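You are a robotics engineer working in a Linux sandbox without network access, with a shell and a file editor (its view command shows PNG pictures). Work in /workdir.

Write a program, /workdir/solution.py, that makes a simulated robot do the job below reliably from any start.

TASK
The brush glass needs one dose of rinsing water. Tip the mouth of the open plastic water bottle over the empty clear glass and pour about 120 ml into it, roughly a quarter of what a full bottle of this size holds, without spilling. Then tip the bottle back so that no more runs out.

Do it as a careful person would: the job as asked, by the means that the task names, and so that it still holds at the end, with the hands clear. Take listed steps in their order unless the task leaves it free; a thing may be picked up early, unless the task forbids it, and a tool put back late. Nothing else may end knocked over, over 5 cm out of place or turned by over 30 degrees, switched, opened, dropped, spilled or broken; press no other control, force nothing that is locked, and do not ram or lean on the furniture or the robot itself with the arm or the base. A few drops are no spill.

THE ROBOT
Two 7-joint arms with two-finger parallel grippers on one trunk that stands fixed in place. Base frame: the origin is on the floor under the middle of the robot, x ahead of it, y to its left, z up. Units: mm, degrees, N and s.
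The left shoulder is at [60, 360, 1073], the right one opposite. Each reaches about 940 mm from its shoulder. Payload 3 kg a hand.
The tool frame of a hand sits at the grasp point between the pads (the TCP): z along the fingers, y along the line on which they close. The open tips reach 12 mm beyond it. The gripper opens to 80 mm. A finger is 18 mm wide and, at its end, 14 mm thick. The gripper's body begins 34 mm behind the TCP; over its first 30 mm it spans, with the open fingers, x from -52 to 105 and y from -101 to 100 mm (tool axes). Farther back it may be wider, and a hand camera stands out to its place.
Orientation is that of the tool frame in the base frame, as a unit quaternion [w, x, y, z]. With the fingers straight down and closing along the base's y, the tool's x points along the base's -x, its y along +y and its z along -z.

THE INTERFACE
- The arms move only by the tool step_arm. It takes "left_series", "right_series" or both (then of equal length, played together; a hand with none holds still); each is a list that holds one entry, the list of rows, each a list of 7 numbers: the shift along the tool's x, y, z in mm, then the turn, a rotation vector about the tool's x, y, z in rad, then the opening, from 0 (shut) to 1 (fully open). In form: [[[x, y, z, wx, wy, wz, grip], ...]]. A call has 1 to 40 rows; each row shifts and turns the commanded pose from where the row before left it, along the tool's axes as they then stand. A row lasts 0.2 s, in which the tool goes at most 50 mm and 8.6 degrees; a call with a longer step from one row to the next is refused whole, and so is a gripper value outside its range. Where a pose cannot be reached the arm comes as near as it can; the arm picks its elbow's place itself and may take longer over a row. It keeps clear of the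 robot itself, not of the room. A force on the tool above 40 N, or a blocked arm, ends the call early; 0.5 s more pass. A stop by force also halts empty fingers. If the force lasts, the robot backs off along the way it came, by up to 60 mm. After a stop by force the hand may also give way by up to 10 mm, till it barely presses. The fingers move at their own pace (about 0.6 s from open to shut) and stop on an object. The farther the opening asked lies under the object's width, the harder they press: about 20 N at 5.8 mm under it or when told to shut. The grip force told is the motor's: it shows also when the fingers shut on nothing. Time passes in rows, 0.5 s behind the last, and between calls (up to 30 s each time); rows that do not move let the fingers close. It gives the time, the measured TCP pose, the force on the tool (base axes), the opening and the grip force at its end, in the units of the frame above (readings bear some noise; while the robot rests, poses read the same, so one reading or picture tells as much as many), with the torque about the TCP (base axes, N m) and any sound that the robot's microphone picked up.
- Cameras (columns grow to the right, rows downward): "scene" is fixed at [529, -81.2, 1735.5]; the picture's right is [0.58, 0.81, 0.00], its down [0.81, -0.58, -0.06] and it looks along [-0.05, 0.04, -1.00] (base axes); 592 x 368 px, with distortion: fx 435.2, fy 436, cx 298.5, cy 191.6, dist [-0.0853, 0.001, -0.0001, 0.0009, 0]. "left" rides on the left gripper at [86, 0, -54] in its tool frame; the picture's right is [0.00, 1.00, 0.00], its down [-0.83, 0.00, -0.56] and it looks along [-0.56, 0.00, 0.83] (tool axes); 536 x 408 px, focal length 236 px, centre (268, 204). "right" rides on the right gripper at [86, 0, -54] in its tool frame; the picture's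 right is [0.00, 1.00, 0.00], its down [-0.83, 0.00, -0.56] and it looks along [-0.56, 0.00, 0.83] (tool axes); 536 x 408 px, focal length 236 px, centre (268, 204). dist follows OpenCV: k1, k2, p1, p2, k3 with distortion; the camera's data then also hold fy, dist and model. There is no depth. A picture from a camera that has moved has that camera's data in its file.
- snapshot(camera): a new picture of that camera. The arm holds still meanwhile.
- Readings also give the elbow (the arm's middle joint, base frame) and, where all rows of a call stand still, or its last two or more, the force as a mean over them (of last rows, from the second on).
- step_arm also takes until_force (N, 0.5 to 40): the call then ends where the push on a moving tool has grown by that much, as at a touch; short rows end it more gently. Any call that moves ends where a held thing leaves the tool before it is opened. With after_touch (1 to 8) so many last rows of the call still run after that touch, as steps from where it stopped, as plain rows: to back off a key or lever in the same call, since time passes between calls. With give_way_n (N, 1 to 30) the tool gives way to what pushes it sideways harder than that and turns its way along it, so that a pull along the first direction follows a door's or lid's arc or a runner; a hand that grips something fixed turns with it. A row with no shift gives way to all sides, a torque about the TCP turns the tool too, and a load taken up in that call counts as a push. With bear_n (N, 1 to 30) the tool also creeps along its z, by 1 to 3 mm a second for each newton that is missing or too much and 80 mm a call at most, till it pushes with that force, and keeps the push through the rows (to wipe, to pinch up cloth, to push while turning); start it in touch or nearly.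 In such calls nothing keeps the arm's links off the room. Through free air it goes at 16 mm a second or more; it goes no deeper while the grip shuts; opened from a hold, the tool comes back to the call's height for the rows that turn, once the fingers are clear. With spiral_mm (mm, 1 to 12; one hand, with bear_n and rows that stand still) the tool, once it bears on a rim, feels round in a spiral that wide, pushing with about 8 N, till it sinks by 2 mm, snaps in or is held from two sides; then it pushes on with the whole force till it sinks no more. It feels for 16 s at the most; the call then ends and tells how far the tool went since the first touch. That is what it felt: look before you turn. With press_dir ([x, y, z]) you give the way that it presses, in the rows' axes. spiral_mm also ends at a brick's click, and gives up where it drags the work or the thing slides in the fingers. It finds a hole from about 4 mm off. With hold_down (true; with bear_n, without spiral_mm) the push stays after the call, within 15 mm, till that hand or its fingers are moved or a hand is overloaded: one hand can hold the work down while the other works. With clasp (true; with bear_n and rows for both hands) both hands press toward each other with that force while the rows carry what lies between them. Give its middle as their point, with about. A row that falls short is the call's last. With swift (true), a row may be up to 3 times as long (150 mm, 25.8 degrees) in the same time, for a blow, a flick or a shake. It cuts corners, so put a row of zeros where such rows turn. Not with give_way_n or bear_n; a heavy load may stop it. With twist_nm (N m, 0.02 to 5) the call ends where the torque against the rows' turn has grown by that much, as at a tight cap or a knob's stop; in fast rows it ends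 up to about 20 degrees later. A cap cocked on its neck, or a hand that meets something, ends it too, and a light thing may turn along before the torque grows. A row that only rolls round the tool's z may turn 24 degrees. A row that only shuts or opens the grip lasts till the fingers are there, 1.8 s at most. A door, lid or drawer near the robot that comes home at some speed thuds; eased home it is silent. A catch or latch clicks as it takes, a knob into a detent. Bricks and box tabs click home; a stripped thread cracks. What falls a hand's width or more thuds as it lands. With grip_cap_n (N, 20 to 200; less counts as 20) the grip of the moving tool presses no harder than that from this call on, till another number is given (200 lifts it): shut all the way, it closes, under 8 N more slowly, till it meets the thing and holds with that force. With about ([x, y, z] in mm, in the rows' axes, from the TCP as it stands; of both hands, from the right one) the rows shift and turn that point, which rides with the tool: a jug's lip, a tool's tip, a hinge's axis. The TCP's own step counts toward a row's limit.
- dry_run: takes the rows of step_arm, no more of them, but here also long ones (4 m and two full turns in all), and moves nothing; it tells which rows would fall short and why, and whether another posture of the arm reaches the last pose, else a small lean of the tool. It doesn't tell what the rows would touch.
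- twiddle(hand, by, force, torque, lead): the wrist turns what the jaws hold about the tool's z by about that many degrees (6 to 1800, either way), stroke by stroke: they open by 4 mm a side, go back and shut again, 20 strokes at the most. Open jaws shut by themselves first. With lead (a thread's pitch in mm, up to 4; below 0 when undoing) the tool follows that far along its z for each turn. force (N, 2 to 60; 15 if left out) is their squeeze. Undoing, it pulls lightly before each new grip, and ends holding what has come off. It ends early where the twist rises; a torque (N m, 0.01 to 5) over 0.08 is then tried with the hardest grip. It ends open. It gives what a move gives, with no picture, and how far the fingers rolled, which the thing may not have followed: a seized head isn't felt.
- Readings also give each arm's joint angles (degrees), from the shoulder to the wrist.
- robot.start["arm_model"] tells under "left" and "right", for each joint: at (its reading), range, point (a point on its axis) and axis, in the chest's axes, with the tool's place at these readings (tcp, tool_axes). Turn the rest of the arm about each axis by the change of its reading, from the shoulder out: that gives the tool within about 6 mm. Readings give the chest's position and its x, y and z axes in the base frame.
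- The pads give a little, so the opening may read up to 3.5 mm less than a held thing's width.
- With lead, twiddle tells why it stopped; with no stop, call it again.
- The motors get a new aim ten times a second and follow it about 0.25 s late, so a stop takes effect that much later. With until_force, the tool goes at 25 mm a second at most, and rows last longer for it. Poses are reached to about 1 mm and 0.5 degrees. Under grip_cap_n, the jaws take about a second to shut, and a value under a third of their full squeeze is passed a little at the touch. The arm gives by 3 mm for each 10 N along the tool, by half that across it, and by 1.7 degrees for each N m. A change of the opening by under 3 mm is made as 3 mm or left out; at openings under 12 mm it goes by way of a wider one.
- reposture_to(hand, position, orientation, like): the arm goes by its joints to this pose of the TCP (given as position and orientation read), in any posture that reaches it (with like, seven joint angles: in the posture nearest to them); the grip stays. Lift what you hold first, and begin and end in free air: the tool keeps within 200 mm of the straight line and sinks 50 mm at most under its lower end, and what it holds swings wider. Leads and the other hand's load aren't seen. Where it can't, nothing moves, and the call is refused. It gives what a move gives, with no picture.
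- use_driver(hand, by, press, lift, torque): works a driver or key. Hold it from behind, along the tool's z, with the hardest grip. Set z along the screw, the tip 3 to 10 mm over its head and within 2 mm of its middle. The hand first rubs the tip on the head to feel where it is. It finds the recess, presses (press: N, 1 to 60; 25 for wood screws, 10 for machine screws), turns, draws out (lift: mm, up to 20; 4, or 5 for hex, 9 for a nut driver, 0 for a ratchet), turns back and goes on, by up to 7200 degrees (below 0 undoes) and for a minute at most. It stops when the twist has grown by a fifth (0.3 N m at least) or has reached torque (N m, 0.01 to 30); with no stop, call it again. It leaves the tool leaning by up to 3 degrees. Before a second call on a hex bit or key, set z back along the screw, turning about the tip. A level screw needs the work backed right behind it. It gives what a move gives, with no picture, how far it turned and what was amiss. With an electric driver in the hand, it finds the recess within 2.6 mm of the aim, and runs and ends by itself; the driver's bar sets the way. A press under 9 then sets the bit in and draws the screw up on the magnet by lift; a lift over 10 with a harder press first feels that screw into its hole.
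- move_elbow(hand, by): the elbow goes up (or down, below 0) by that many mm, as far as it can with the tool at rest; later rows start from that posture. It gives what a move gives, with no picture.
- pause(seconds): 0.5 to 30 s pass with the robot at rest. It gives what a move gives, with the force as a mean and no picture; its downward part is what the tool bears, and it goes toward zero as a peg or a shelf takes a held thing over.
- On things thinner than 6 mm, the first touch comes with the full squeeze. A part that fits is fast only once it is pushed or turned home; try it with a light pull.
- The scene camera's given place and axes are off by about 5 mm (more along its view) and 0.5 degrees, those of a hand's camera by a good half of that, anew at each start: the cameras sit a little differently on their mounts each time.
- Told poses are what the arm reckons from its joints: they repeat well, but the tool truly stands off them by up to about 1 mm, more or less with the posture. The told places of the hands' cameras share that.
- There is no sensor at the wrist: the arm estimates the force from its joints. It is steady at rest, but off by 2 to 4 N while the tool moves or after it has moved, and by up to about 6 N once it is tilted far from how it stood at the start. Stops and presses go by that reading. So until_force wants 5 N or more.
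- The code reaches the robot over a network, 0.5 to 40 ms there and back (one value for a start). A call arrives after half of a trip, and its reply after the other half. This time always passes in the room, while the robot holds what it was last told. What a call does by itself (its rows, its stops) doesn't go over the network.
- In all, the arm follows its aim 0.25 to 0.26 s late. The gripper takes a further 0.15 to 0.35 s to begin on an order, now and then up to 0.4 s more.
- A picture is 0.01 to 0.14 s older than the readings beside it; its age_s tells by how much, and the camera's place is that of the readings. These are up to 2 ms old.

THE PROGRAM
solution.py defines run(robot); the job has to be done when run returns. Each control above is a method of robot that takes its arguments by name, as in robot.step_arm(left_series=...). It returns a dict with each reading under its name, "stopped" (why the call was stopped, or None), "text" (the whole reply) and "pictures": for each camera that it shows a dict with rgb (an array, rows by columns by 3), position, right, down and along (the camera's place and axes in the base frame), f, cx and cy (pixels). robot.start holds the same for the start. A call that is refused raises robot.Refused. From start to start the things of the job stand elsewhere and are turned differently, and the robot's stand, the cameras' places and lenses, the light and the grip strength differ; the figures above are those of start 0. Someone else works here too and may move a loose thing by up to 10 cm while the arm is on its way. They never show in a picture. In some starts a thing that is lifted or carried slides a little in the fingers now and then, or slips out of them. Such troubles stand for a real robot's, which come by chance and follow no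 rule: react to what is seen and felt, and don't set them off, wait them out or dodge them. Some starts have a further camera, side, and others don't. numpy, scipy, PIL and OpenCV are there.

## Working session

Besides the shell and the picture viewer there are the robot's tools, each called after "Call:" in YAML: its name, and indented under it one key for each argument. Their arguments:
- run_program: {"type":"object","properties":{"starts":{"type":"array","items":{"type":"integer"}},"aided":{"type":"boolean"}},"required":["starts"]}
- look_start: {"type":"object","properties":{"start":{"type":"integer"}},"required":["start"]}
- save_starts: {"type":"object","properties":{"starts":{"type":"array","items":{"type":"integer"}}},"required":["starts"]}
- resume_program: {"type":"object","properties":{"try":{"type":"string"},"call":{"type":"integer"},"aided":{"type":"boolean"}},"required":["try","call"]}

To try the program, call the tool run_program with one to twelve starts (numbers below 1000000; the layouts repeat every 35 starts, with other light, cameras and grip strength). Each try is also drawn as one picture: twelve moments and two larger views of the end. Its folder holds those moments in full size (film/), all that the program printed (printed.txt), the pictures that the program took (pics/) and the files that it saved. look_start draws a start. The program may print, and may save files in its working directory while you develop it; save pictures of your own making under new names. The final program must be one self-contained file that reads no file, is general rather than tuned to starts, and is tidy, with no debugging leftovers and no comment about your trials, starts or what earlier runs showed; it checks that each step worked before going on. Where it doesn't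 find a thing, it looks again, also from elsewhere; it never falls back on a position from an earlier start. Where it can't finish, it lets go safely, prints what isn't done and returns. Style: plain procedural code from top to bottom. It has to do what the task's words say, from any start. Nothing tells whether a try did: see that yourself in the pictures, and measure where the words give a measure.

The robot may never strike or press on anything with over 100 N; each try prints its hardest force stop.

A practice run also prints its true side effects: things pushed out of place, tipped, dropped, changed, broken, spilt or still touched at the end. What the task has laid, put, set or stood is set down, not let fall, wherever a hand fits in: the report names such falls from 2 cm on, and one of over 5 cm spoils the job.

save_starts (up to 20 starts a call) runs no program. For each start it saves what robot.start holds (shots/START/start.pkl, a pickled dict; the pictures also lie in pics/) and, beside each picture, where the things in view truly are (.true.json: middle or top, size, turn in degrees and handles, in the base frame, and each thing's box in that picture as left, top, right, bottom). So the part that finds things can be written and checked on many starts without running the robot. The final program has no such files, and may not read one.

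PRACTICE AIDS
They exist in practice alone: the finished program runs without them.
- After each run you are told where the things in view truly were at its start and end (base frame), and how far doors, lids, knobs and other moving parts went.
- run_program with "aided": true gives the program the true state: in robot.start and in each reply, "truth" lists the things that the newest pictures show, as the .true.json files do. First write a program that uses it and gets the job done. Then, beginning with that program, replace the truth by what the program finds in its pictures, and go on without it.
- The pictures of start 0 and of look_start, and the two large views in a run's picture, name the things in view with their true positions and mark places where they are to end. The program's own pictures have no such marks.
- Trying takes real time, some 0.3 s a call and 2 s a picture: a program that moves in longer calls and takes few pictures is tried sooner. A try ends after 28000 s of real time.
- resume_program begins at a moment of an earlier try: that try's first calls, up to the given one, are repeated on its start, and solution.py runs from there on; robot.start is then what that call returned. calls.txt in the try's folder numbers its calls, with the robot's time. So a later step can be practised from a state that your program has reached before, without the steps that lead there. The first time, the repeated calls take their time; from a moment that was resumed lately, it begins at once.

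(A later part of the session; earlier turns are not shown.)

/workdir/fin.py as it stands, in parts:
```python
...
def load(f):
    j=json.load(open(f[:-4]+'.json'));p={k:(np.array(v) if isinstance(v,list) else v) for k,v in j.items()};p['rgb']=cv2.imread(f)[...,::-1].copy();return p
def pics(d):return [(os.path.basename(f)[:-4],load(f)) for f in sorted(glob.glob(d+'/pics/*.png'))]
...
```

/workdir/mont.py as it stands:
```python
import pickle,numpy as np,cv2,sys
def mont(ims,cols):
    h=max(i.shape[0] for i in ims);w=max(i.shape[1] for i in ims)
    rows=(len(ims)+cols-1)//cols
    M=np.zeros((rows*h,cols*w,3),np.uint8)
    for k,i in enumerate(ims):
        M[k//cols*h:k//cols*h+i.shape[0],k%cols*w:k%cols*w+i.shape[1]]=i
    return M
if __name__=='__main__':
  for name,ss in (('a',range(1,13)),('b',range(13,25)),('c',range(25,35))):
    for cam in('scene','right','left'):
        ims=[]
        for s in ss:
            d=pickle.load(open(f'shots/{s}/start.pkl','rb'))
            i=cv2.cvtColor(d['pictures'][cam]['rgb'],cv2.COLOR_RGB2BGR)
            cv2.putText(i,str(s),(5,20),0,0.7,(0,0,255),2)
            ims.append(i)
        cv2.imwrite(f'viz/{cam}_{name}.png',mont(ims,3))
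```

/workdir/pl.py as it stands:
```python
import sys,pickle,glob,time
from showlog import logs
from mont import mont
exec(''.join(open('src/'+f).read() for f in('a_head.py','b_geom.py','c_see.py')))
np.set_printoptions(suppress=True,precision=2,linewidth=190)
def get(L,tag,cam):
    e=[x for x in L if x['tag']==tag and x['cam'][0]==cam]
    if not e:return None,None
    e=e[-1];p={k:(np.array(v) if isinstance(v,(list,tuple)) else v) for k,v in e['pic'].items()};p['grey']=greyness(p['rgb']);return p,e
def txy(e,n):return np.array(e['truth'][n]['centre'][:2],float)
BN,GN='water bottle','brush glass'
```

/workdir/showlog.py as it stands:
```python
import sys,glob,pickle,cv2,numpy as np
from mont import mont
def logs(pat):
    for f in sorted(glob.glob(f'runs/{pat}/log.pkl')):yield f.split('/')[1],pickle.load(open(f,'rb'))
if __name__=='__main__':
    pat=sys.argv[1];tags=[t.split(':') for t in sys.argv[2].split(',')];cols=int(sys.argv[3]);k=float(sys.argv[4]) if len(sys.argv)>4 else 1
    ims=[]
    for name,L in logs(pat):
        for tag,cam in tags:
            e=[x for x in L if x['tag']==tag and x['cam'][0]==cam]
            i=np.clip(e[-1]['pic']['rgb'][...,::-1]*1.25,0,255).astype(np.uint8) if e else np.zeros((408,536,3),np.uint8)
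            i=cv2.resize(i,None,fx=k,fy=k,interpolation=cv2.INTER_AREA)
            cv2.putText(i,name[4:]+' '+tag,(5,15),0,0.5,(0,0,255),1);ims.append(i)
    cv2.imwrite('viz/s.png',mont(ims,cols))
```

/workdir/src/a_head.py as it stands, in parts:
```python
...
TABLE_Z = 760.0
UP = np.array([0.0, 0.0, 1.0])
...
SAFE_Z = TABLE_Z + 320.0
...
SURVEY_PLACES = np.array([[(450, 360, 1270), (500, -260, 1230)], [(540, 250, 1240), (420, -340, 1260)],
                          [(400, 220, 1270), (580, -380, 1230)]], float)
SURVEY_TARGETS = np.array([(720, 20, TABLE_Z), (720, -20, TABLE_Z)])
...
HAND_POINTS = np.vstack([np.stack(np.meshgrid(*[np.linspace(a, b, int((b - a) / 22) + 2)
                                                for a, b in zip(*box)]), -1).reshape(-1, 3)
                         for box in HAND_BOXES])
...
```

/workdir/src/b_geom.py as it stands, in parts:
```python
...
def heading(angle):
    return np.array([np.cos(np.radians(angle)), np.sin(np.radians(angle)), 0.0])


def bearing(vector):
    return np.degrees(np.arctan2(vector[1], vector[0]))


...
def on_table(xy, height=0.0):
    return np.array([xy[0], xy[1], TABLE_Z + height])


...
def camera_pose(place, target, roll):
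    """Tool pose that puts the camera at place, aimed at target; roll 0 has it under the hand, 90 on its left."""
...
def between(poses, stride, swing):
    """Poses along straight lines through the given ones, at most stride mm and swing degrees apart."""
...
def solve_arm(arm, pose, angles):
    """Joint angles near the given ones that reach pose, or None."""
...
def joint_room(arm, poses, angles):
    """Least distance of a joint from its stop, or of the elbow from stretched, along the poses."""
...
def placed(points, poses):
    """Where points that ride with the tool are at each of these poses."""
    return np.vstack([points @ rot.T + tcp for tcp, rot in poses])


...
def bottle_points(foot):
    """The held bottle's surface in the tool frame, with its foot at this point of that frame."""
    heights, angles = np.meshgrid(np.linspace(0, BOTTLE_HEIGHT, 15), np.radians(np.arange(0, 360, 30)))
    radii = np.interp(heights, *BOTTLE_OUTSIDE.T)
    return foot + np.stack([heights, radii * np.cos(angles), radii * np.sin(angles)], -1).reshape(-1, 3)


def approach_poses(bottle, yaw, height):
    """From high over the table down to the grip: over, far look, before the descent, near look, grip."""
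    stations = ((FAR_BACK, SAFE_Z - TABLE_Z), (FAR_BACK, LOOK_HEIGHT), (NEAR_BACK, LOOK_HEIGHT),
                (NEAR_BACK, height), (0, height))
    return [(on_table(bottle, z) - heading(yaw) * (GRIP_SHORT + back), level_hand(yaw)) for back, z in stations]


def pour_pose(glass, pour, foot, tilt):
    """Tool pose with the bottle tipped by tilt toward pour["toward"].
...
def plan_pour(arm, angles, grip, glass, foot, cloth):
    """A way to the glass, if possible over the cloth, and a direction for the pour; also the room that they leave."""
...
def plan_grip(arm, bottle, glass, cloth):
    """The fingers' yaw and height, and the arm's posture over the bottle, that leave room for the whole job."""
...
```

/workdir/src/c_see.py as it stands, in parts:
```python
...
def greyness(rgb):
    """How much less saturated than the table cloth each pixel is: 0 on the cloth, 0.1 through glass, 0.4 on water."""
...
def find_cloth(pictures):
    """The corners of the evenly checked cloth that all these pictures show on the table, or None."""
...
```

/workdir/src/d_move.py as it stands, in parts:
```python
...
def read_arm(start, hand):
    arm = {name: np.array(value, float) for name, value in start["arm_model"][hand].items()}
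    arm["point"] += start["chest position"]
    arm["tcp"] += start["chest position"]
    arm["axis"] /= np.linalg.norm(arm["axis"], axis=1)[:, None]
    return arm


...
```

```bash
cd /workdir && cat t_two.py; echo ------; cat t_15.py; echo ------; cat fin_dose.py; echo -----; ls runs; ls runs/*016* | head -30; cat src/z_dev.py src/z_inj.py src/z_inj2.py
```

```text
import sys
from fin import *
from multiprocessing import Pool
cv2.setNumThreads(1)
src=open('fin_dose.py').read();exec(src[:src.index('ims=[]')])
def match(picture, places):return 0.6*shape_score(picture, places,'glass')+2*line_score(picture,places)
def one(d):
    P=pics(d);D=dict(P);seat={h:camera_seat([D['000_'+h],[p for n,p in P if n.endswith(h)][1]]) for h in('left','right')}
    k=max(i for i,(n,p) in enumerate(P) if n.endswith('left'));last=P[k][1]
    same=[];
    for n,p in P[:k+1][::-1]:
        if n.endswith('left'):
            if np.linalg.norm(p['position']-last['position'])>1:break
            same.insert(0,p)
    for p in same[:2]+[last]:p['grey']=greyness(p['rgb']);p['position']=p['position']+axes(p)@seat['left']
    e=same[0];g=(e['position']+e['along']*(830-e['position'][2])/e['along'][2])[:2]
    g1,s1=fit([e],fit([e],g,'glass')[0],'glass');g2,s2=fit([same[1]],fit([same[1]],g1,'glass')[0],'glass')
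    old=match(same[1],grid(g1,3,1)).max()
    E=[p for n,p in P[k:-1] if n.endswith('right') and axes(p)[2,0]>0.99];s=strip(E[1:] or E,seat['right'])
    v=bottle_volume(140)-bottle_volume(s[2]+112.3-s[1]) if s else np.nan
    r=[glass_volume(glass_level(last,same[1],x) or 11) for x in(g1,g2)]
    return d[5:],np.linalg.norm(on_table(g1,45)-e['position']),s1,s2,old,np.linalg.norm(g1-g2),v,r[0]-v,r[1]-v
D=[d for d in sorted(glob.glob('runs/00[89]_*')+glob.glob('runs/01[0-9]_*')) if d!='runs/012_start3018']
with Pool(2) as pool:R=pool.map(one,D)
A=np.array([r[1:] for r in R]);print(len(R),'min s1 %.2f'%A[:,1].min())
for r in R:
    if r[5]>2 or abs(r[7])>6 or abs(r[8])>6 or r[2]<.55:print(r[0],'dist %.0f s1 %.2f s2 %.2f at old %.2f shift %.1f true %.0f err1 %.0f err2 %.0f'%r[1:])
ok=np.abs(A[:,6])<18;print(A[ok,6].mean(),A[ok,6].std(),A[ok,7].mean(),A[ok,7].std())
------
from fin import *
def axes(p):return np.column_stack([p['right'],p['down'],p['along']])@CAMERA_AXES.T
ims=[]
for d in ('runs/016_start70050','runs/010_start2115'):
    P=pics(d);D=dict(P);seat=camera_seat([D['000_left'],D['003_left']]);print(d,seat)
    L=[(n,p) for n,p in P if n.endswith('left')];last=L[-1][1]
    same=[(n,p) for n,p in L if np.linalg.norm(p['position']-last['position'])<1]
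    print(last['position'],last['along'])
    for n,p in same:p['grey']=greyness(p['rgb']);p['position']=p['position']+axes(p)@seat
    T=np.array([892.,-422]);G=[]
    for n,p in same[:2]:
        g,s=fit([p],fit([p],T,'glass')[0],'glass');G.append(g);print(n,g,s)
    for g in G+[T]:print(g,[round(glass_volume(l)) if (l:=glass_level(p,same[1][1],g)) else None for n,p in same[2:]])
    for j,(n,p) in enumerate([same[0],same[1],same[-2],same[-1]]):
        c=project(p,on_table(T,45)).astype(int);r=50;k=4
        i=cv2.resize(np.clip(p['rgb'][c[1]-r:c[1]+r,c[0]-r:c[0]+r,::-1]*1.4,0,255).astype(np.uint8),None,fx=k,fy=k,interpolation=cv2.INTER_CUBIC)
        g=G[min(j,1)]
        for h,rr,col in((91.5,38.3,(0,0,255)),(0,35.5,(255,0,0))):
            for q in circles(p,g[None],h,rr,np.arange(0,360,20))[0]:cv2.circle(i,tuple(((q-c+r+.5)*k).astype(int).tolist()),1,col,-1)
        for l,col in((43.3,(0,255,0)),(48.8,(255,0,255))):
            for q in circles(p,g[None],l,35,np.linspace(-60,60,9))[0]:cv2.circle(i,tuple(((q-c+r+.5)*k).astype(int).tolist()),1,col,-1)
        ims.append(i)
cv2.imwrite('viz/s.png',mont(ims,4))
------
from fin import *
def axes(p):return np.column_stack([p['right'],p['down'],p['along']])@CAMERA_AXES.T
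def strip(E,seat):
    hs=np.arange(125,80,-0.1);a=np.radians(np.linspace(130,50,130));r=31.4;acc=[]
    for p in E:
        v=hand_view(p,seat);f=find_ring(v,np.array([71,0,4.]),(18,3,3))
        if f is None or f[0]<70:continue
        X=f+np.stack(np.broadcast_arrays(hs[:,None]-201,r*np.cos(a),r*np.sin(a)),-1)
        im=np.nan_to_num(sample(v['rgb'].astype(np.float32),project(v,X)));acc.append(im/im.mean()*110)
    if not acc:return None
    im=np.mean(acc,0);lg=np.log(im+5);sm=lambda x:cv2.GaussianBlur(x.astype(np.float32)[:,None],(0,0),4)[:,0]
    t=np.gradient(sm((lg[...,2]-lg[...,0]).mean(1)))
    top=hs[np.argmax(np.where(np.abs(hs-112)<4.5,t,-1))];u=cv2.GaussianBlur((im[...,1]+im[...,2]-2*im[...,0]).mean(1).astype(np.float32)[:,None],(0,0),7)[:,0];u=u-0.5*np.roll(u,35)-0.5*np.roll(u,-45)
    lev=hs[np.argmax(np.where((hs<top-8)&(hs>86),u,-99))]+1.6
    return im,top,lev
ims=[]
for d in sorted(glob.glob('runs/'+sys.argv[1])):
    P=pics(d);D=dict(P);seat={h:camera_seat([D['000_'+h],[p for n,p in P if n.endswith(h)][1]]) for h in('left','right')}
    k=max(i for i,(n,p) in enumerate(P) if n.endswith('left'));last=P[k][1]
    same=[p for n,p in P if n.endswith('left') and np.linalg.norm(p['position']-last['position'])<1]
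    for p in (same[0],last):p['grey']=greyness(p['rgb']);p['position']=p['position']+axes(p)@seat['left']
    e=same[0];g=(e['position']+e['along']*(830-e['position'][2])/e['along'][2])[:2];g=fit([e],g,'glass')[0]
    p=last;c=project(p,on_table(g,45)).astype(int);r=int(62*p['f']/np.linalg.norm(on_table(g,45)-p['position']))+4
    k2=270/(2*r);i=cv2.resize(np.clip(p['rgb'][c[1]-r:c[1]+r,c[0]-r:c[0]+r,::-1]*1.5,0,255).astype(np.uint8),(270,270),interpolation=cv2.INTER_CUBIC)
    ls=np.arange(12,80,.1);vs=[glass_volume(l) for l in ls]
    for v,col in((90,(255,0,0)),(120,(0,255,0)),(150,(255,0,255))):
        l=np.interp(v,vs,ls)
        for q in circles(p,g[None],l,np.interp(l,*GLASS_INSIDE.T),np.linspace(-60,60,5))[0]:cv2.circle(i,tuple(((q-c+r+.5)*k2).astype(int).tolist()),1,col,-1)
    said=open(d+'/printed.txt').read().split('about')[-1][:4];cv2.putText(i,d.split('start')[1]+' said'+said,(5,18),0,0.6,(255,255,255),2)
    E=[p for n,p in P[k:-1] if n.endswith('right') and axes(p)[2,0]>0.99];s=strip(E[1:] or E,seat['right'])
    if s:
        im,top,lev=s;im=cv2.resize(np.clip(im,0,255)[...,::-1].astype(np.uint8),(110,270))
        for h,c in((top,(0,255,255)),(lev,(0,0,255))):y=int((125-h)*6);cv2.line(im,(0,y),(20,y),c);cv2.line(im,(90,y),(110,y),c)
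        v=bottle_volume(140)-bottle_volume(lev+112.3-top);cv2.putText(im,'%.0f'%v,(40,262),0,.55,(255,255,255))
    else:im=np.zeros((270,110,3),np.uint8);v=np.nan
    print(d.split('start')[1],said,'%.0f'%v,g.round(),end=' | ');ims.append(np.hstack([i,im]))
cv2.imwrite('viz/s.png',mont(ims,4))
-----
003_start1
004_start14
005_start0
005_start15
005_start2
005_start4
006_start11
006_start13
006_start17
006_start22
006_start26
006_start29
006_start3
006_start32
006_start6
006_start7
006_start8
006_start9
007_start1031
007_start115
007_start123456
007_start20021
007_start257
007_start300018
007_start40
007_start5004
007_start654321
007_start77777
008_start1001
008_start1006
009_start2100
009_start2101
009_start2102
009_start2103
009_start2104
009_start2105
009_start2106
009_start2107
009_start2108
009_start2109
009_start2110
009_start2111
010_start2112
010_start2113
010_start2114
010_start2115
010_start2116
010_start2117
010_start2118
010_start2119
010_start2120
010_start2122
010_start2123
010_start2124
011_start2125
011_start2127
011_start2128
011_start2129
011_start2130
011_start2131
011_start2132
011_start2133
011_start2134
012_start3000
012_start3004
012_start3009
012_start3013
012_start3018
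012_start3023
013_start3018
013_start3026
013_start3030
013_start3035
013_start3047
014_start41020
014_start41021
014_start41022
014_start41023
014_start41024
014_start41025
014_start41026
014_start41027
014_start41028
014_start41029
014_start41030
014_start41031
015_start52522
015_start52523
015_start52524
015_start52525
015_start52526
015_start52527
015_start52528
015_start52529
015_start52530
015_start52531
015_start52532
015_start52533
016_start70034
016_start70035
016_start70036
016_start70037
016_start70038
016_start70039
016_start70040
016_start70041
016_start70042
016_start70043
016_start70044
016_start70050
runs/016_start70034:
calls.txt
film
film.png
pics
printed.txt
solution.py

runs/016_start70035:
calls.txt
film
film.png
pics
printed.txt
solution.py

runs/016_start70036:
calls.txt
film
film.png
pics
printed.txt
solution.py

runs/016_start70037:
calls.txt
film
film.png
pics
printed.txt


# ---- development logging (not part of the final program)
import pickle as _pk, functools as _ft, traceback as _tb
np.set_printoptions(suppress=True, precision=1, linewidth=200)
_LOG, _OUT, _JOB = [], [], []
def _wrap(name):
    f = globals()[name]
    def g(*a, **k):
        job = a[0] if isinstance(a[0], dict) and 'robot' in a[0] else None
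        if job is not None and not _JOB: _JOB.append(job)
        try:
            r = f(*a, **k)
        except Exception as e:
            print('%6.1f' % _JOB[0]['reply']['clock'], name, 'RAISES', repr(e), file=_OUT[0], flush=True); raise
        j = _JOB[0]; t = '%6.1f' % j['reply']['clock']
        if name == 'look':
            _LOG.append(dict(tag=str(len(_LOG)) + ' ' + _tb.extract_stack()[-2].name, cam=a[1], pic={k: v for k, v in r.items() if k != 'grey'}, pose={h: tool_pose(j, h) for h in ('left', 'right')}, clock=j['reply']['clock'], seat=dict(j['seat']), glass=j.get('glass'), bottle=j.get('bottle')))
            return r
        extra = ''
        if name in ('move', 'reposture', 'set_fingers'):
            if r is not False and name != 'set_fingers': return r
            extra = '%s %s gap %s force %s at %s' % (a[1], j['reply']['stopped'], j['reply']['right_finger_gap'], j['reply']['right_grip_force'], j['reply']['right_position'])
        if name == 'gauge': extra = 'slide %.1f gap %s tilt %.1f' % (-j['foot'][0] - j['height'], j['reply']['right_finger_gap'], tilt_now(j))
        if name == 'measure': extra = 'expected %.0f tilt %.2f' % (a[2], tilt_now(j))
        if name == 'search': extra = a[2]
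        if name == 'plan_watch': r0, r = r, bool(r)
        print(t, '#%d' % (len(_LOG) - 1), name, r, extra, file=_OUT[0], flush=True)
        return r0 if name == 'plan_watch' else r
    globals()[name] = g
for _n in 'look move reposture set_fingers gauge measure search find_ring bottle_level glass_level plan_grip plan_watch survey take_bottle bring_to_glass pour_dose carry_back set_down withdraw'.split(): _wrap(_n)
_run = run
def run(robot):
    _OUT.append(open('log.txt', 'w'))
    try:
        _run(robot)
    finally:
        _pk.dump(_LOG, open('log.pkl', 'wb'))


# ---- development: false beliefs that stand for a moved thing
_st = {'first': True, 'n': 0}
_survey, _see_again = survey, see_again
def survey(job, places):
    _survey(job, places)
    if _st['first']:
        rng = np.random.default_rng(int(abs(job['bottle'][0] * 1000 + job['glass'][1] * 77)))
        name, blind, lo, hi = [('bottle', 0, 30, 100), ('glass', 0, 30, 100), ('bottle', 2, 30, 70), ('bottle', 3, 15, 50),
                               ('glass', 2, 30, 80), ('glass', 3, 25, 60), ('glass', 99, 15, 40)][rng.integers(7)]
        d, a = rng.uniform(lo, hi), rng.uniform(0, 360)
        if name == 'bottle' and blind: a = bearing(job['bottle'] - job['arm']['right']['point'][0, :2]) + 30 + rng.uniform(90, 270)
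        print('RAISES INJECT (  %s %d %.0f %.0f)' % (name, blind, d, a), job[name], file=_OUT[0])
        job[name] = job[name] + heading(a)[:2] * d
        _st.update(first=False, name=name, blind=blind)
    else:
        _st['n'] = 999
def see_again(job, name, pictures):
    if name == _st['name'] and _st['n'] < _st['blind'] and not job['left_up']:
        _st['n'] += 1
        return job[name]
    return _see_again(job, name, pictures)


# ---- development: faults put in on purpose
_st = {}
_survey, _gauge, _pour_dose = survey, gauge, pour_dose
def gauge(job):
    if len(job['trail']) >= 4 and _st.setdefault('n', 0) < 2:
        _st['n'] += 1
        return False
    return _gauge(job)
def pour_dose(job):
    job['levels'] = [(150, 0.05)]
    _pour_dose(job)
```

```bash
cd /workdir && cat fin.py; echo ----; cat t_plan2.py; ls shots | tr '\n' ' '; ls shots/70050 shots/70050/pics; cat shots/70050/pics/000_scene.true.json
```

```text
from pl import *
import json,os
def load(f):
    j=json.load(open(f[:-4]+'.json'));p={k:(np.array(v) if isinstance(v,list) else v) for k,v in j.items()};p['rgb']=cv2.imread(f)[...,::-1].copy();return p
def pics(d):return [(os.path.basename(f)[:-4],load(f)) for f in sorted(glob.glob(d+'/pics/*.png'))]
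if __name__=='__main__':
    P=dict(pics('runs/014_start41025'));ims=[]
    for n in('014_right','039_right','043_right','045_right','049_right','065_right'):
        if n not in P:continue
        p=P[n];p['grey']=greyness(p['rgb']);places=grid(np.array([696.,124]),60,6)
        r=search([p],places,'bottle');print(n,r,fit([p],np.array([696.,124]),'bottle'))
        i=p['rgb'][...,::-1].copy()
        for q in silhouette(p,r[0][None],BOTTLE_BODY)[0]:cv2.circle(i,tuple(q.round().astype(int).tolist()),1,(255,0,0),-1)
        cv2.putText(i,n,(5,15),0,.5,(0,0,255));ims.append(i)
    cv2.imwrite('viz/s.png',mont(ims,3))
----
from t_plan import *
np.set_printoptions(suppress=True,precision=0,linewidth=170)
d=pickle.load(open(f'shots/1/start.pkl','rb'));a=arm_of(d,'right')
foot=np.array([-GRIP_HEIGHT,0,4.])
for G in([825,-124],[962,-214],[892,-422],[742,48],[849,27],[583,-95]):
    G=np.array(G,float);out=bearing(G-a['point'][0,:2]);print(G,round(out))
    for tw in(-45,-30,-15,0):
      line=''
      for sk in(0,15,25):
        pour=dict(toward=out+tw-10,skew=sk,lift=24,detour=0)
        way=[pour_pose(G,pour,foot,t) for t in range(0,91,10)]
        best=(-99,)
        for sw in(5,20,35,55):
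            q=solve_arm(a,way[0],np.array([out-sw,35+sw/2,sw,100,125,50,0]))
            if q is None:continue
            r=joint_room(a,way,q)
            if r>best[0]:
                q0=q
                for p in way:q=solve_arm(a,p,q)
                best=(r,q0,q)
        line+=' | sk%d %3.0f %s cl %.0f'%(sk,best[0],best[-1][2:] if len(best)>1 else '',clearance(np.vstack([HAND_POINTS,bottle_points(foot)]),way,G))
      print('   ',round(out+tw-10),line)
0 1 10 11 12 13 14 15 16 17 18 19 2 20 21 2115 22 23 24 25 26 27 28 29 3 30 31 32 33 34 4 5 6 7 70050 8 80515 80550 9 shots/70050:
pics
start.pkl

shots/70050/pics:
000_left.json
000_left.png
000_left.true.json
000_right.json
000_right.png
000_right.true.json
000_scene.json
000_scene.png
000_scene.true.json
{"time_s": 0.0, "things": [{"name": "water bottle", "centre": [566.0, 18.0, 866.0], "size": [64.0, 64.0, 213.0], "yaw": 60.0, "tilt": 0, "foot_top_z": [760.0, 973.0], "box": [311, 295, 342, 327]}, {"name": "brush glass", "centre": [892.0, -422.0, 806.0], "size": [80.0, 78.0, 92.0], "yaw": -127.0, "tilt": 0, "foot_top_z": [760.0, 852.0], "box": [163, 125, 201, 166]}, {"name": "lid", "centre": [523.0, 99.0, 766.0], "size": [32.0, 32.0, 13.0], "yaw": -45.0, "tilt": 0, "foot_top_z": [760.0, 773.0], "box": [338, 340, 352, 354]}]}
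```

View /workdir/runs/016_start70050/film.png

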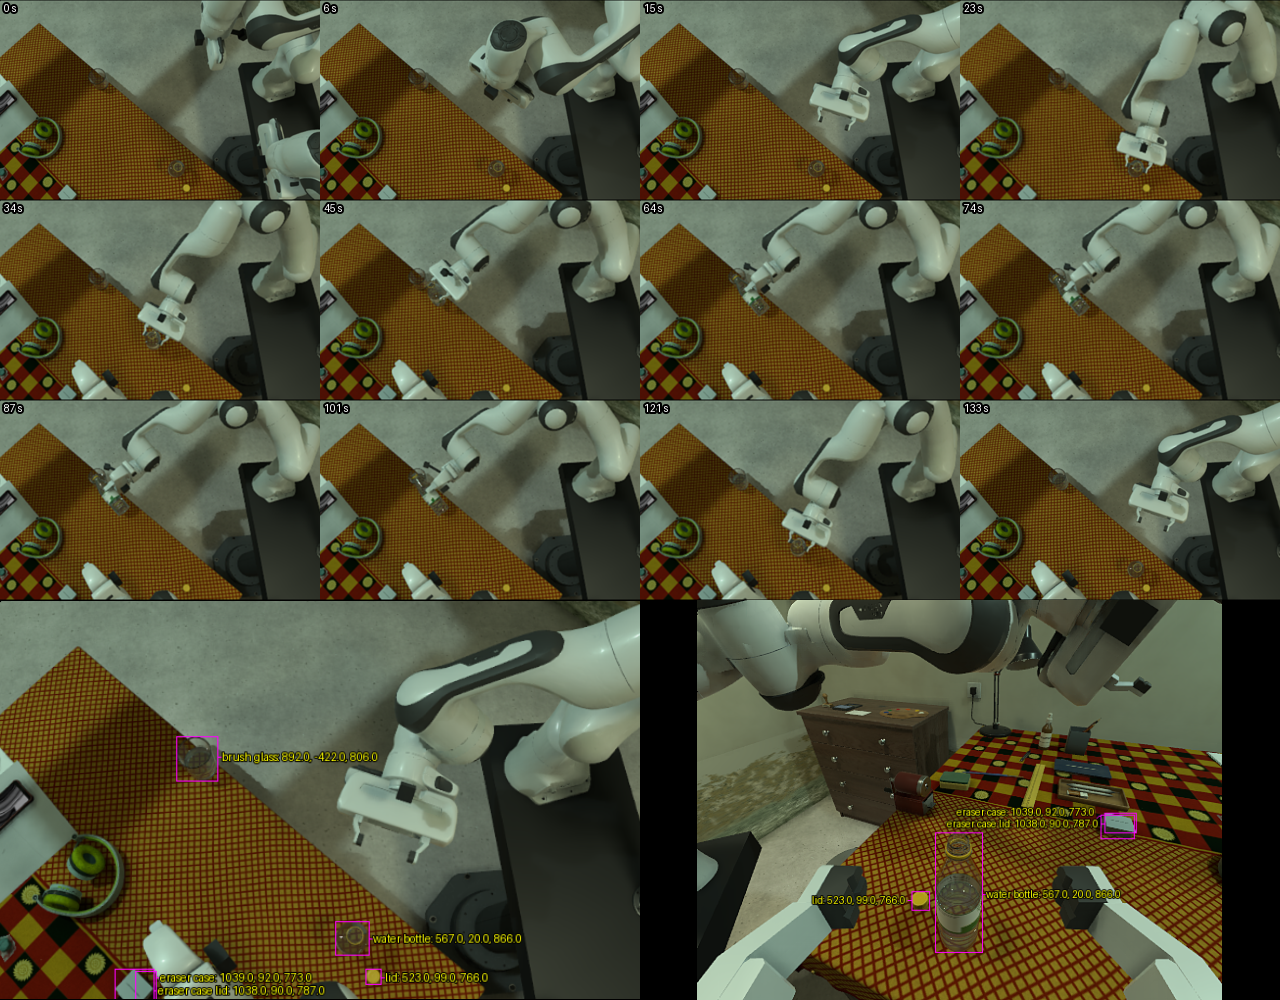

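```bash
cd /workdir && cat pl.py; cat > t_w.py <<'E'
from fin import *
import pickle
np.set_printoptions(suppress=True,precision=0,linewidth=170)
d=pickle.load(open('shots/70050/start.pkl','rb'))
A={h:read_arm(d,h) for h in('left','right')}
B=np.array([566.,18]);G=np.array([892.,-422])
P=dict(pics('runs/016_start70050'))
print([n for n in P][:12])
pp=[P[n] for n in list(P)[3:5]]
for p in pp:p['grey']=greyness(p['rgb'])
cloth=find_cloth(pp);print(cloth)
grip=plan_grip(A['right'],B,G,cloth);print(grip)
way=approach_poses(B,grip['yaw'],grip['height']);q=grip['posture']
for p in way:q=solve_arm(A['right'],p,q)
foot=np.array([-grip['height'],0,4.])
pour,room=plan_pour(A['right'],q,way[-1],G,foot,cloth);print(pour,room)
arm=A['left'];angles=solve_arm(arm,camera_pose(SURVEY_PLACES[0][0],SURVEY_TARGETS[0],0),arm['at'])
points = np.vstack([HAND_POINTS, bottle_points(foot)])
busy = cKDTree(placed(points, [pour_pose(G, pour, foot, tilt) for tilt in range(0, 91, 15)]))
for distance in range(300,640,40):
    line=''
    for aside in (44,36,28,20,12):
        stand = on_table(G) - heading(pour["toward"] - aside) * distance
        line+=' | a%d'%aside
        for roll in (0,45,80):
            low = camera_pose(stand + UP * (45 + 0.58 * distance), on_table(G, 70), roll)
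            high = camera_pose(stand + UP * 420, on_table(G, 160), roll)
            high = high[0] + UP * max(0, SAFE_Z - placed(HAND_POINTS, [high])[:, 2].min()), high[1]
            hand = placed(HAND_POINTS, [low])
            if hand[:, 2].min() < TABLE_Z + 100:line+='  low';continue
            if busy.query(hand)[0].min() < 55:line+=' busy';continue
            posture = solve_arm(arm, high, angles)
            if posture is None:line+='  noH';continue
            line+=' %4.0f'%joint_room(arm, between([high, low], 80, 20), posture)
    print(distance,line)
E
python3 t_w.py
```

```text
import sys,pickle,glob,time
from showlog import logs
from mont import mont
exec(''.join(open('src/'+f).read() for f in('a_head.py','b_geom.py','c_see.py')))
np.set_printoptions(suppress=True,precision=2,linewidth=190)
def get(L,tag,cam):
    e=[x for x in L if x['tag']==tag and x['cam'][0]==cam]
    if not e:return None,None
    e=e[-1];p={k:(np.array(v) if isinstance(v,(list,tuple)) else v) for k,v in e['pic'].items()};p['grey']=greyness(p['rgb']);return p,e
def txy(e,n):return np.array(e['truth'][n]['centre'][:2],float)
BN,GN='water bottle','brush glass'Traceback (most recent call last):
  File "/workdir/t_w.py", line 5, in <module>
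    A={h:read_arm(d,h) for h in('left','right')}
         ^^^^^^^^
NameError: name 'read_arm' is not defined
```

```bash
cd /workdir && sed -i "s/'c_see.py')))/'c_see.py','d_move.py')))/" pl.py && python3 t_w.py
```

```text
['000_left', '000_right', '000_scene', '003_left', '004_right', '006_scene', '009_right', '010_left', '011_scene', '013_right', '014_left', '015_scene']
[[ 288.  147.]
 [ 916. -466.]
 [1261. -113.]
 [ 633.  500.]]
{'yaw': np.float64(66.76103942436478), 'height': 118.0, 'posture': array([-34., -15.,  46., 152., 123.,  77.,  38.])}
{'toward': np.float64(-52.261760380681764), 'lift': 24, 'detour': 0} 13.865893534567704
300  | a44  noH  noH  noH | a36  noH busy busy | a28 busy busy busy | a20 busy busy busy | a12 busy busy busy
340  | a44  noH  noH  noH | a36  noH  noH  noH | a28  noH  noH   20 | a20  noH busy busy | a12 busy busy busy
380  | a44  noH  noH  noH | a36  noH  noH   18 | a28  noH  noH   26 | a20  noH   27   20 | a12  noH   36   22
420  | a44  noH  noH  noH | a36  noH  noH   30 | a28  noH   27   24 | a20  noH   42   17 | a12  noH   48   17
460  | a44  noH  noH  noH | a36  noH  noH   28 | a28  noH   38   23 | a20  noH   50   15 | a12   32   46   12
500  | a44  noH  noH   11 | a36  noH   22   22 | a28  noH   47   26 | a20   23   51   14 | a12   45   45    4
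540  | a44  noH  noH   19 | a36  noH   32   20 | a28  noH   55   11 | a20   39   52   14 | a12   57   45   32
580  | a44  noH  noH   21 | a36  noH   35   19 | a28  noH   59   12 | a20   45   53   14 | a12   63   46   30
620  | a44  noH  noH   21 | a36  noH   37   19 | a28   14   62   16 | a20   50   56    9 | a12   69   47   13
```

```bash
cd /workdir && head -c 2500 runs/016_start70050/calls.txt; echo; grep -n reposture runs/016_start70050/calls.txt | cut -c1-400; cat > t_w2.py <<'E'
from fin import *
for d in sorted(glob.glob('runs/0*')):
    if not glob.glob(d+'/pics/*left.json'):continue
    f=sorted(glob.glob(d+'/pics/*left.json'))[-1];j=json.load(open(f));p=np.array(j['position']);a=np.array(j['along'])
    g=p+a*(830-p[2])/a[2];s=int(d.split('start')[1])
    if d[5:8]>='009':print(s%35,d[5:],'%.0f'%np.linalg.norm((g-p)[:2]),'from %.0f'%bearing(p-g),'roll',np.round(j['right'][2],1),g[:2].round())
E
python3 t_w2.py | sort -n
```

```text
1 2.5 s reposture_to
2 4.8 s reposture_to
3 4.8 s snapshot
4 5.2 s snapshot
5 5.5 s snapshot
6 12.2 s reposture_to
7 12.3 s snapshot
8 12.4 s snapshot
9 12.4 s snapshot
10 14.8 s reposture_to
11 14.8 s snapshot
12 14.9 s snapshot
13 15.0 s snapshot
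14 17.1 s step_arm
15 17.2 s snapshot
16 17.2 s snapshot
17 17.3 s snapshot
18 19.6 s step_arm
19 19.6 s snapshot
20 21.0 s step_arm
21 21.1 s snapshot
22 23.0 s step_arm
23 23.0 s snapshot
24 27.3 s reposture_to
25 28.4 s step_arm
26 28.4 s snapshot
27 28.6 s snapshot
28 29.9 s step_arm
29 29.9 s snapshot
30 30.0 s snapshot
31 31.3 s step_arm
32 31.4 s snapshot
33 31.5 s snapshot
34 32.8 s step_arm
35 32.8 s snapshot
36 32.9 s snapshot
37 34.2 s step_arm
38 34.2 s snapshot
39 34.3 s snapshot
40 35.6 s step_arm
41 35.6 s snapshot
42 35.7 s snapshot
43 37.0 s step_arm
44 37.0 s snapshot
45 37.1 s snapshot
46 38.3 s step_arm
47 38.4 s snapshot
48 38.5 s snapshot
49 39.8 s step_arm
50 39.8 s snapshot
51 39.9 s snapshot
52 41.1 s step_arm
53 41.2 s snapshot
54 41.3 s snapshot
55 42.5 s step_arm
56 42.6 s snapshot
57 42.6 s snapshot
58 43.9 s step_arm
59 43.9 s snapshot
60 44.0 s snapshot
61 44.9 s step_arm
62 44.9 s snapshot
63 45.9 s step_arm
64 46.0 s snapshot
65 48.3 s step_arm
66 48.3 s snapshot
67 50.5 s step_arm
68 50.5 s snapshot
69 52.7 s step_arm
70 52.8 s snapshot
71 52.9 s snapshot
72 55.4 s step_arm
73 58.1 s step_arm
74 61.2 s pause
75 61.2 s snapshot
76 61.4 s snapshot
77 63.6 s step_arm
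78 66.7 s pause
79 66.7 s snapshot
80 67.0 s snapshot
81 68.8 s step_arm
82 71.8 s pause
83 71.8 s snapshot
84 72.0 s snapshot
85 73.8 s step_arm
86 76.8 s pause
87 76.9 s snapshot
88 77.0 s snapshot
89 78.2 s step_arm
90 81.3 s pause
91 81.3 s snapshot
92 81.5 s snapshot
93 82.2 s step_arm
94 85.3 s pause
95 85.3 s snapshot
96 85.5 s snapshot
97 86.7 s step_arm
98 89.7 s pause
99 89.8 s snapshot
100 90.0 s snapshot
101 91.0 s step_arm
102 94.0 s pause
103 94.0 s snapshot
104 94.3 s snapshot
105 95.1 s step_arm
106 98.1 s pause
107 98.2 s snapshot
108 100.9 s step_arm
109 102.9 s pause
110 103.0 s snapshot
111 103.2 s snapshot
112 104.0 s step_arm
113 107.9 s step_arm
114 108.9 s step_arm
115 108.9 s snapshot
116 109.9 s step_arm
117 110.0 s snapshot
118 110.8 s step_arm
119 110.8 s snapshot
120 112.0 s step_arm
121 112.0 s snapshot
122 113.2 s step_arm
123 113.3 s snapshot
124 114.5 s step_arm
125 114.5 s snapshot
126 115.7 s step_arm
127 115.8 s snapshot
128 117.0 s step_arm
129 117.0 s snapshot
130 118.2 s step_arm

1:1 2.5 s reposture_to
2:2 4.8 s reposture_to
6:6 12.2 s reposture_to
10:10 14.8 s reposture_to
24:24 27.3 s reposture_to
0 009_start2100 301 from 111 roll 0.0 [ 684. -103.]
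0 014_start41020 301 from 111 roll -0.0 [ 684. -101.]
0 016_start70035 298 from 111 roll 0.0 [683. -96.]
1 009_start2101 298 from 105 roll 0.0 [ 824. -122.]
1 014_start41021 300 from 105 roll 0.0 [ 823. -125.]
1 016_start70036 299 from 105 roll -0.0 [ 827. -125.]
2 009_start2102 297 from 112 roll -0.0 [796. -30.]
2 013_start3047 303 from 112 roll 0.0 [795. -35.]
2 014_start41022 300 from 112 roll 0.0 [799. -32.]
2 016_start70037 303 from 112 roll 0.0 [803. -33.]
3 009_start2103 297 from 99 roll 0.6 [ 814. -208.]
3 012_start3013 304 from 99 roll 0.6 [ 815. -215.]
3 014_start41023 299 from 99 roll 0.6 [ 813. -211.]
3 016_start70038 304 from 99 roll 0.6 [ 814. -217.]
4 009_start2104 297 from 92 roll 0.9 [ 924. -178.]
4 014_start41024 297 from 92 roll 0.9 [ 924. -183.]
4 016_start70039 300 from 93 roll 0.9 [ 925. -187.]
5 009_start2105 301 from 103 roll 0.6 [872. -33.]
5 014_start41025 298 from 103 roll 0.6 [872. -37.]
5 016_start70040 301 from 103 roll 0.6 [871. -40.]
6 009_start2106 300 from 100 roll 0.6 [ 867. -192.]
6 014_start41026 304 from 100 roll 0.6 [ 864. -195.]
6 016_start70041 301 from 100 roll 0.6 [ 866. -192.]
7 009_start2107 298 from 118 roll 0.0 [705.   6.]
7 014_start41027 301 from 118 roll 0.0 [708.   4.]
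7 016_start70042 301 from 117 roll 0.0 [708.   2.]
8 009_start2108 298 from 107 roll 0.0 [846.  28.]
8 012_start3018 301 from 107 roll -0.0 [851.  27.]
8 013_start3018 296 from 107 roll -0.0 [853.  33.]
8 014_start41028 304 from 107 roll 0.0 [853.  23.]
8 016_start70043 300 from 107 roll 0.0 [848.  27.]
9 009_start2109 302 from 114 roll -0.0 [683. -53.]
9 014_start41029 300 from 115 roll 0.0 [682. -48.]
9 016_start70044 300 from 115 roll 0.0 [683. -49.]
10 009_start2110 301 from 109 roll -0.0 [796. -78.]
10 014_start41030 300 from 109 roll -0.0 [796. -75.]
11 009_start2111 297 from 103 roll 0.6 [907. -12.]
11 014_start41031 301 from 103 roll 0.6 [908. -20.]
12 010_start2112 299 from 120 roll 0.0 [741.  53.]
13 010_start2113 300 from 90 roll 0.9 [ 920. -221.]
13 012_start3023 298 from 90 roll 0.9 [ 914. -221.]
14 010_start2114 301 from 102 roll 0.6 [ 882. -154.]
15 010_start2115 340 from 99 roll 0.9 [ 893. -425.]
15 016_start70050 546 from 92 roll 0.9 [ 889. -431.]
16 010_start2116 301 from 108 roll 0.0 [ 740. -110.]
16 013_start3026 302 from 108 roll 0.0 [ 742. -111.]
17 010_start2117 375 from 92 roll 0.9 [ 936. -185.]
18 010_start2118 303 from 99 roll 0.6 [ 834. -218.]
19 010_start2119 299 from 102 roll 0.6 [ 889. -156.]
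20 010_start2120 301 from 114 roll 0.0 [826.   5.]
20 013_start3030 303 from 114 roll -0.0 [821.   1.]
22 010_start2122 305 from 97 roll 0.6 [ 809. -239.]
22 015_start52522 302 from 98 roll 0.6 [ 809. -236.]
23 010_start2123 302 from 111 roll 0.0 [729. -81.]
23 015_start52523 305 from 111 roll 0.0 [729. -83.]
24 010_start2124 299 from 100 roll 0.6 [ 873. -179.]
24 015_start52524 299 from 100 roll 0.6 [ 868. -182.]
25 011_start2125 299 from 103 roll 0.0 [ 740. -173.]
25 012_start3000 302 from 103 roll 0.0 [ 745. -177.]
25 013_start3035 299 from 104 roll 0.0 [ 741. -170.]
25 015_start52525 299 from 103 roll -0.0 [ 739. -172.]
26 015_start52526 303 from 101 roll -0.0 [581. -98.]
27 011_start2127 304 from 115 roll 0.0 [769.  -9.]
27 015_start52527 300 from 115 roll -0.0 [770.  -6.]
28 011_start2128 301 from 99 roll 0.6 [ 821. -203.]
28 015_start52528 300 from 100 roll 0.6 [ 825. -198.]
29 011_start2129 340 from 92 roll 0.9 [ 927. -314.]
29 012_start3004 302 from 92 roll 0.9 [ 905. -308.]
29 015_start52529 462 from 91 roll 0.9 [ 900. -309.]
30 011_start2130 303 from 115 roll 0.0 [679. -53.]
30 015_start52530 303 from 115 roll 0.0 [679. -53.]
31 011_start2131 302 from 94 roll 0.6 [ 860. -279.]
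31 015_start52531 301 from 94 roll 0.6 [ 860. -276.]
32 011_start2132 301 from 105 roll -0.0 [869.  -5.]
32 015_start52532 299 from 105 roll -0.0 [864.   2.]
33 011_start2133 303 from 95 roll 0.6 [ 833. -272.]
33 015_start52533 300 from 95 roll 0.6 [ 825. -261.]
34 011_start2134 338 from 90 roll 0.9 [ 960. -215.]
34 012_start3009 339 from 90 roll 0.9 [ 960. -213.]
34 016_start70034 340 from 90 roll 0.9 [ 957. -217.]
```

```bash
cd /workdir && cat > t_w3.py <<'E'
from fin import *
import pickle
np.set_printoptions(suppress=True,precision=0,linewidth=170)
def watch(arm, seeds, glass, pour, foot,key):
    points = np.vstack([HAND_POINTS, bottle_points(foot)])
    busy = cKDTree(placed(points, [pour_pose(glass, pour, foot, tilt) for tilt in range(0, 91, 15)]))
    views = [(distance, aside) for distance in range(300, 640, 40) for aside in (44, 36, 28, 20)]
    for distance, aside in sorted(views, key=key):
        stand = on_table(glass) - heading(pour["toward"] - aside) * distance
        for roll in (0, 45, 80):
            low = camera_pose(stand + UP * (45 + 0.58 * distance), on_table(glass, 70), roll)
            high = camera_pose(stand + UP * 420, on_table(glass, 160), roll)
            high = high[0] + UP * max(0, SAFE_Z - placed(HAND_POINTS, [high])[:, 2].min()), high[1]
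            hand = placed(HAND_POINTS, [low])
            if hand[:, 2].min() < TABLE_Z + 100 or busy.query(hand)[0].min() < 55:
                continue
            for k,angles in enumerate(seeds):
                posture = solve_arm(arm, high, angles)
                if posture is not None and (r:=joint_room(arm, between([high, low], 80, 20), posture)) > 6:
                    return distance,aside,roll,k,round(r),posture
if __name__=='__main__':
  for s in (15,70050,2115,80515,80550,29,17,34,13):
    d=pickle.load(open(f'shots/{s}/start.pkl','rb'));A={h:read_arm(d,h) for h in('left','right')}
    T={t['name']:np.array(t['centre'][:2]) for f in glob.glob(f'shots/{s}/pics/*.true.json') for t in json.load(open(f))['things']}
    G=T['brush glass'];arm=A['left'];foot=np.array([-118,0,4.])
    pour=dict(toward=bearing(G-A['right']['point'][0,:2])-48,lift=24,detour=0)
    q=solve_arm(arm,camera_pose(SURVEY_PLACES[0][0],SURVEY_TARGETS[0],0),arm['at'])
    print(s,G,arm['point'][0],arm['at'],q)
    key=lambda v:v[0]-10*v[1]
    print('   ',watch(arm,[q],G,pour,foot,key))
    print('   ',watch(arm,[arm['at']],G,pour,foot,key))
    rng=np.random.default_rng(0)
    for i in range(4):print('     n',watch(arm,[q+rng.normal(0,12,7)],G,pour,foot,key))
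  print(arm['range'].T)
E
python3 t_w3.py
```

```text
15 [ 892. -422.] [  60.  360. 1073.] [ 27.   3.   8. 101.  -0.  76.  35.] [ 20. -23. -10. 120.   0.  77. -41.]
    (380, 36, 80, 0, 21, array([  24.,   57.,   16.,   43.,    9.,   27., -131.]))
    (380, 36, 80, 0, 19, array([  12.,   64.,   46.,   42.,  -30.,   29., -116.]))
     n (380, 36, 80, 0, 21, array([  19.,   59.,   28.,   43.,   -6.,   26., -125.]))
     n (380, 36, 80, 0, 14, array([  42.,   61.,  -29.,   38.,   59.,   35., -145.]))
     n (380, 36, 80, 0, 20, array([  26.,   57.,   11.,   43.,   16.,   27., -134.]))
     n (380, 36, 80, 0, 19, array([  27.,   57.,    9.,   42.,   17.,   27., -134.]))
70050 [ 892. -422.] [  60.  360. 1073.] [ 39. -25.   9. 130.   4.  75.  46.] [ 39. -25. -26. 120.  -7.  78. -35.]
    (380, 36, 80, 0, 18, array([  31.,   57.,    1.,   42.,   27.,   28., -138.]))
    (380, 36, 80, 0, 19, array([  13.,   63.,   44.,   42.,  -27.,   28., -117.]))
     n (380, 36, 80, 0, 20, array([  25.,   57.,   13.,   43.,   12.,   27., -132.]))
     n (340, 28, 80, 0, 14, array([  49.,   58.,  -29.,   45.,   40.,   28., -125.]))
     n (380, 36, 80, 0, 16, array([  35.,   57.,   -8.,   41.,   38.,   30., -141.]))
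     n (380, 36, 80, 0, 16, array([  35.,   57.,   -8.,   41.,   37.,   30., -141.]))
2115 [ 892. -422.] [  60.  360. 1073.] [ 32. -16.   9. 133.   3.  63.  39.] [ 30. -24. -19. 120.  -4.  77. -38.]
    (380, 36, 80, 0, 19, array([  27.,   57.,    8.,   43.,   19.,   27., -135.]))
    (380, 36, 80, 0, 19, array([  12.,   65.,   48.,   41.,  -32.,   29., -116.]))
     n (380, 36, 80, 0, 21, array([  22.,   58.,   20.,   43.,    4.,   26., -129.]))
     n (380, 36, 80, 0, 14, array([  46.,   63.,  -42.,   38.,   72.,   38., -147.]))
     n (380, 36, 80, 0, 18, array([  31.,   57.,    1.,   42.,   28.,   29., -138.]))
     n (380, 36, 80, 0, 18, array([  31.,   57.,    0.,   42.,   28.,   29., -138.]))
80515 [ 892. -422.] [  60.  360. 1073.] [ 33.  -2.   6. 115.   0.  67.  39.] [ 26. -23. -15. 120.  -2.  77. -39.]
    (380, 36, 80, 0, 20, array([  26.,   57.,   11.,   43.,   15.,   27., -133.]))
    (380, 36, 80, 0, 19, array([  12.,   64.,   46.,   42.,  -30.,   29., -116.]))
     n (380, 36, 80, 0, 21, array([  21.,   58.,   23.,   43.,    0.,   26., -128.]))
     n (380, 36, 80, 0, 14, array([  45.,   62.,  -38.,   38.,   67.,   37., -146.]))
     n (380, 36, 80, 0, 19, array([  29.,   57.,    5.,   43.,   23.,   28., -136.]))
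     n (380, 36, 80, 0, 19, array([  29.,   57.,    4.,   42.,   24.,   28., -137.]))
80550 [ 892. -422.] [  60.  360. 1073.] [ 32. -17.   8. 131.   3.  66.  39.] [ 31. -24. -19. 120.  -4.  77. -38.]
    (380, 36, 80, 0, 19, array([  28.,   57.,    8.,   42.,   19.,   27., -135.]))
    (380, 36, 80, 0, 19, array([  12.,   64.,   47.,   41.,  -31.,   29., -116.]))
     n (380, 36, 80, 0, 21, array([  22.,   58.,   20.,   43.,    5.,   26., -129.]))
     n (380, 36, 80, 0, 14, array([  46.,   63.,  -43.,   38.,   72.,   39., -147.]))
     n (380, 36, 80, 0, 18, array([  31.,   57.,    0.,   42.,   28.,   29., -138.]))
     n (380, 36, 80, 0, 18, array([  31.,   57.,   -0.,   42.,   29.,   29., -138.]))
29 [ 903. -306.] [  60.  360. 1073.] [ 14.   3.   7. 111.  -0.  67.  21.] [ 11. -22.  -3. 120.   3.  77. -44.]
    (300, 44, 80, 0, 22, array([  19.,   55.,   20.,   47.,    1.,   30., -131.]))
    (300, 44, 80, 0, 18, array([   9.,   61.,   44.,   45.,  -29.,   32., -119.]))
     n (300, 44, 80, 0, 22, array([  14.,   57.,   29.,   47.,  -11.,   30., -126.]))
     n (300, 44, 80, 0, 15, array([  37.,   56.,  -20.,   44.,   45.,   35., -146.]))
     n (300, 44, 80, 0, 22, array([  20.,   54.,   17.,   47.,    4.,   30., -132.]))
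     n (300, 44, 80, 0, 22, array([  21.,   54.,   14.,   47.,    8.,   30., -134.]))
17 [ 934. -190.] [  60.  360. 1073.] [ 42. -26.   6. 134.   3.  72.  47.] [ 43. -26. -29. 120.  -9.  78. -34.]
    (300, 44, 80, 0, 11, array([  27.,   40.,   -6.,   70.,   36.,   23., -149.]))
    (300, 44, 80, 0, 26, array([  -1.,   44.,   33.,   72.,  -13.,   19., -121.]))
     n (300, 44, 80, 0, 28, array([  20.,   39.,    5.,   71.,   25.,   21., -143.]))
     n (340, 44, 45, 0, 28, array([  41.,   55.,  -50.,   47.,   59.,   60., -113.]))
     n (340, 44, 45, 0, 29, array([  34.,   50.,  -32.,   48.,   41.,   55., -110.]))
     n (340, 44, 45, 0, 29, array([  35.,   51.,  -34.,   48.,   43.,   56., -110.]))
34 [ 962. -214.] [  60.  360. 1073.] [ 10. -16.   8. 126.   2.  70.  17.] [ 14. -22.  -5. 120.   2.  77. -43.]
    (300, 44, 80, 0, 25, array([  14.,   52.,   15.,   50.,    8.,   28., -134.]))
    (300, 44, 80, 0, 20, array([   2.,   58.,   41.,   49.,  -25.,   30., -121.]))
     n (300, 44, 80, 0, 24, array([  10.,   54.,   25.,   50.,   -4.,   29., -129.]))
     n (300, 44, 80, 0, 17, array([  34.,   55.,  -26.,   47.,   52.,   36., -149.]))
     n (300, 44, 80, 0, 24, array([  16.,   52.,   12.,   50.,   11.,   29., -136.]))
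     n (300, 44, 80, 0, 24, array([  18.,   52.,    9.,   50.,   15.,   29., -138.]))
13 [ 918. -225.] [  60.  360. 1073.] [ 17. -14.   8. 116.   2.  78.  24.] [ 18. -23.  -9. 120.   1.  77. -42.]
    (300, 44, 80, 0, 28, array([  16.,   41.,   13.,   70.,   14.,   20., -137.]))
    (300, 44, 80, 0, 28, array([  -1.,   47.,   38.,   69.,  -22.,   21., -116.]))
     n (300, 44, 80, 0, 27, array([   9.,   42.,   22.,   70.,    1.,   20., -130.]))
     n (300, 44, 80, 0, 8, array([  45.,   45.,  -32.,   66.,   60.,   31., -157.]))
     n (300, 44, 80, 0, 28, array([  19.,   41.,    9.,   69.,   19.,   21., -140.]))
     n (300, 44, 80, 0, 29, array([  20.,   41.,    6.,   69.,   22.,   21., -141.]))
[[-164.  -99. -164.    6. -164.  -33. -209.]
 [ 164.   99.  164.  174.  164.  179.  119.]]
```

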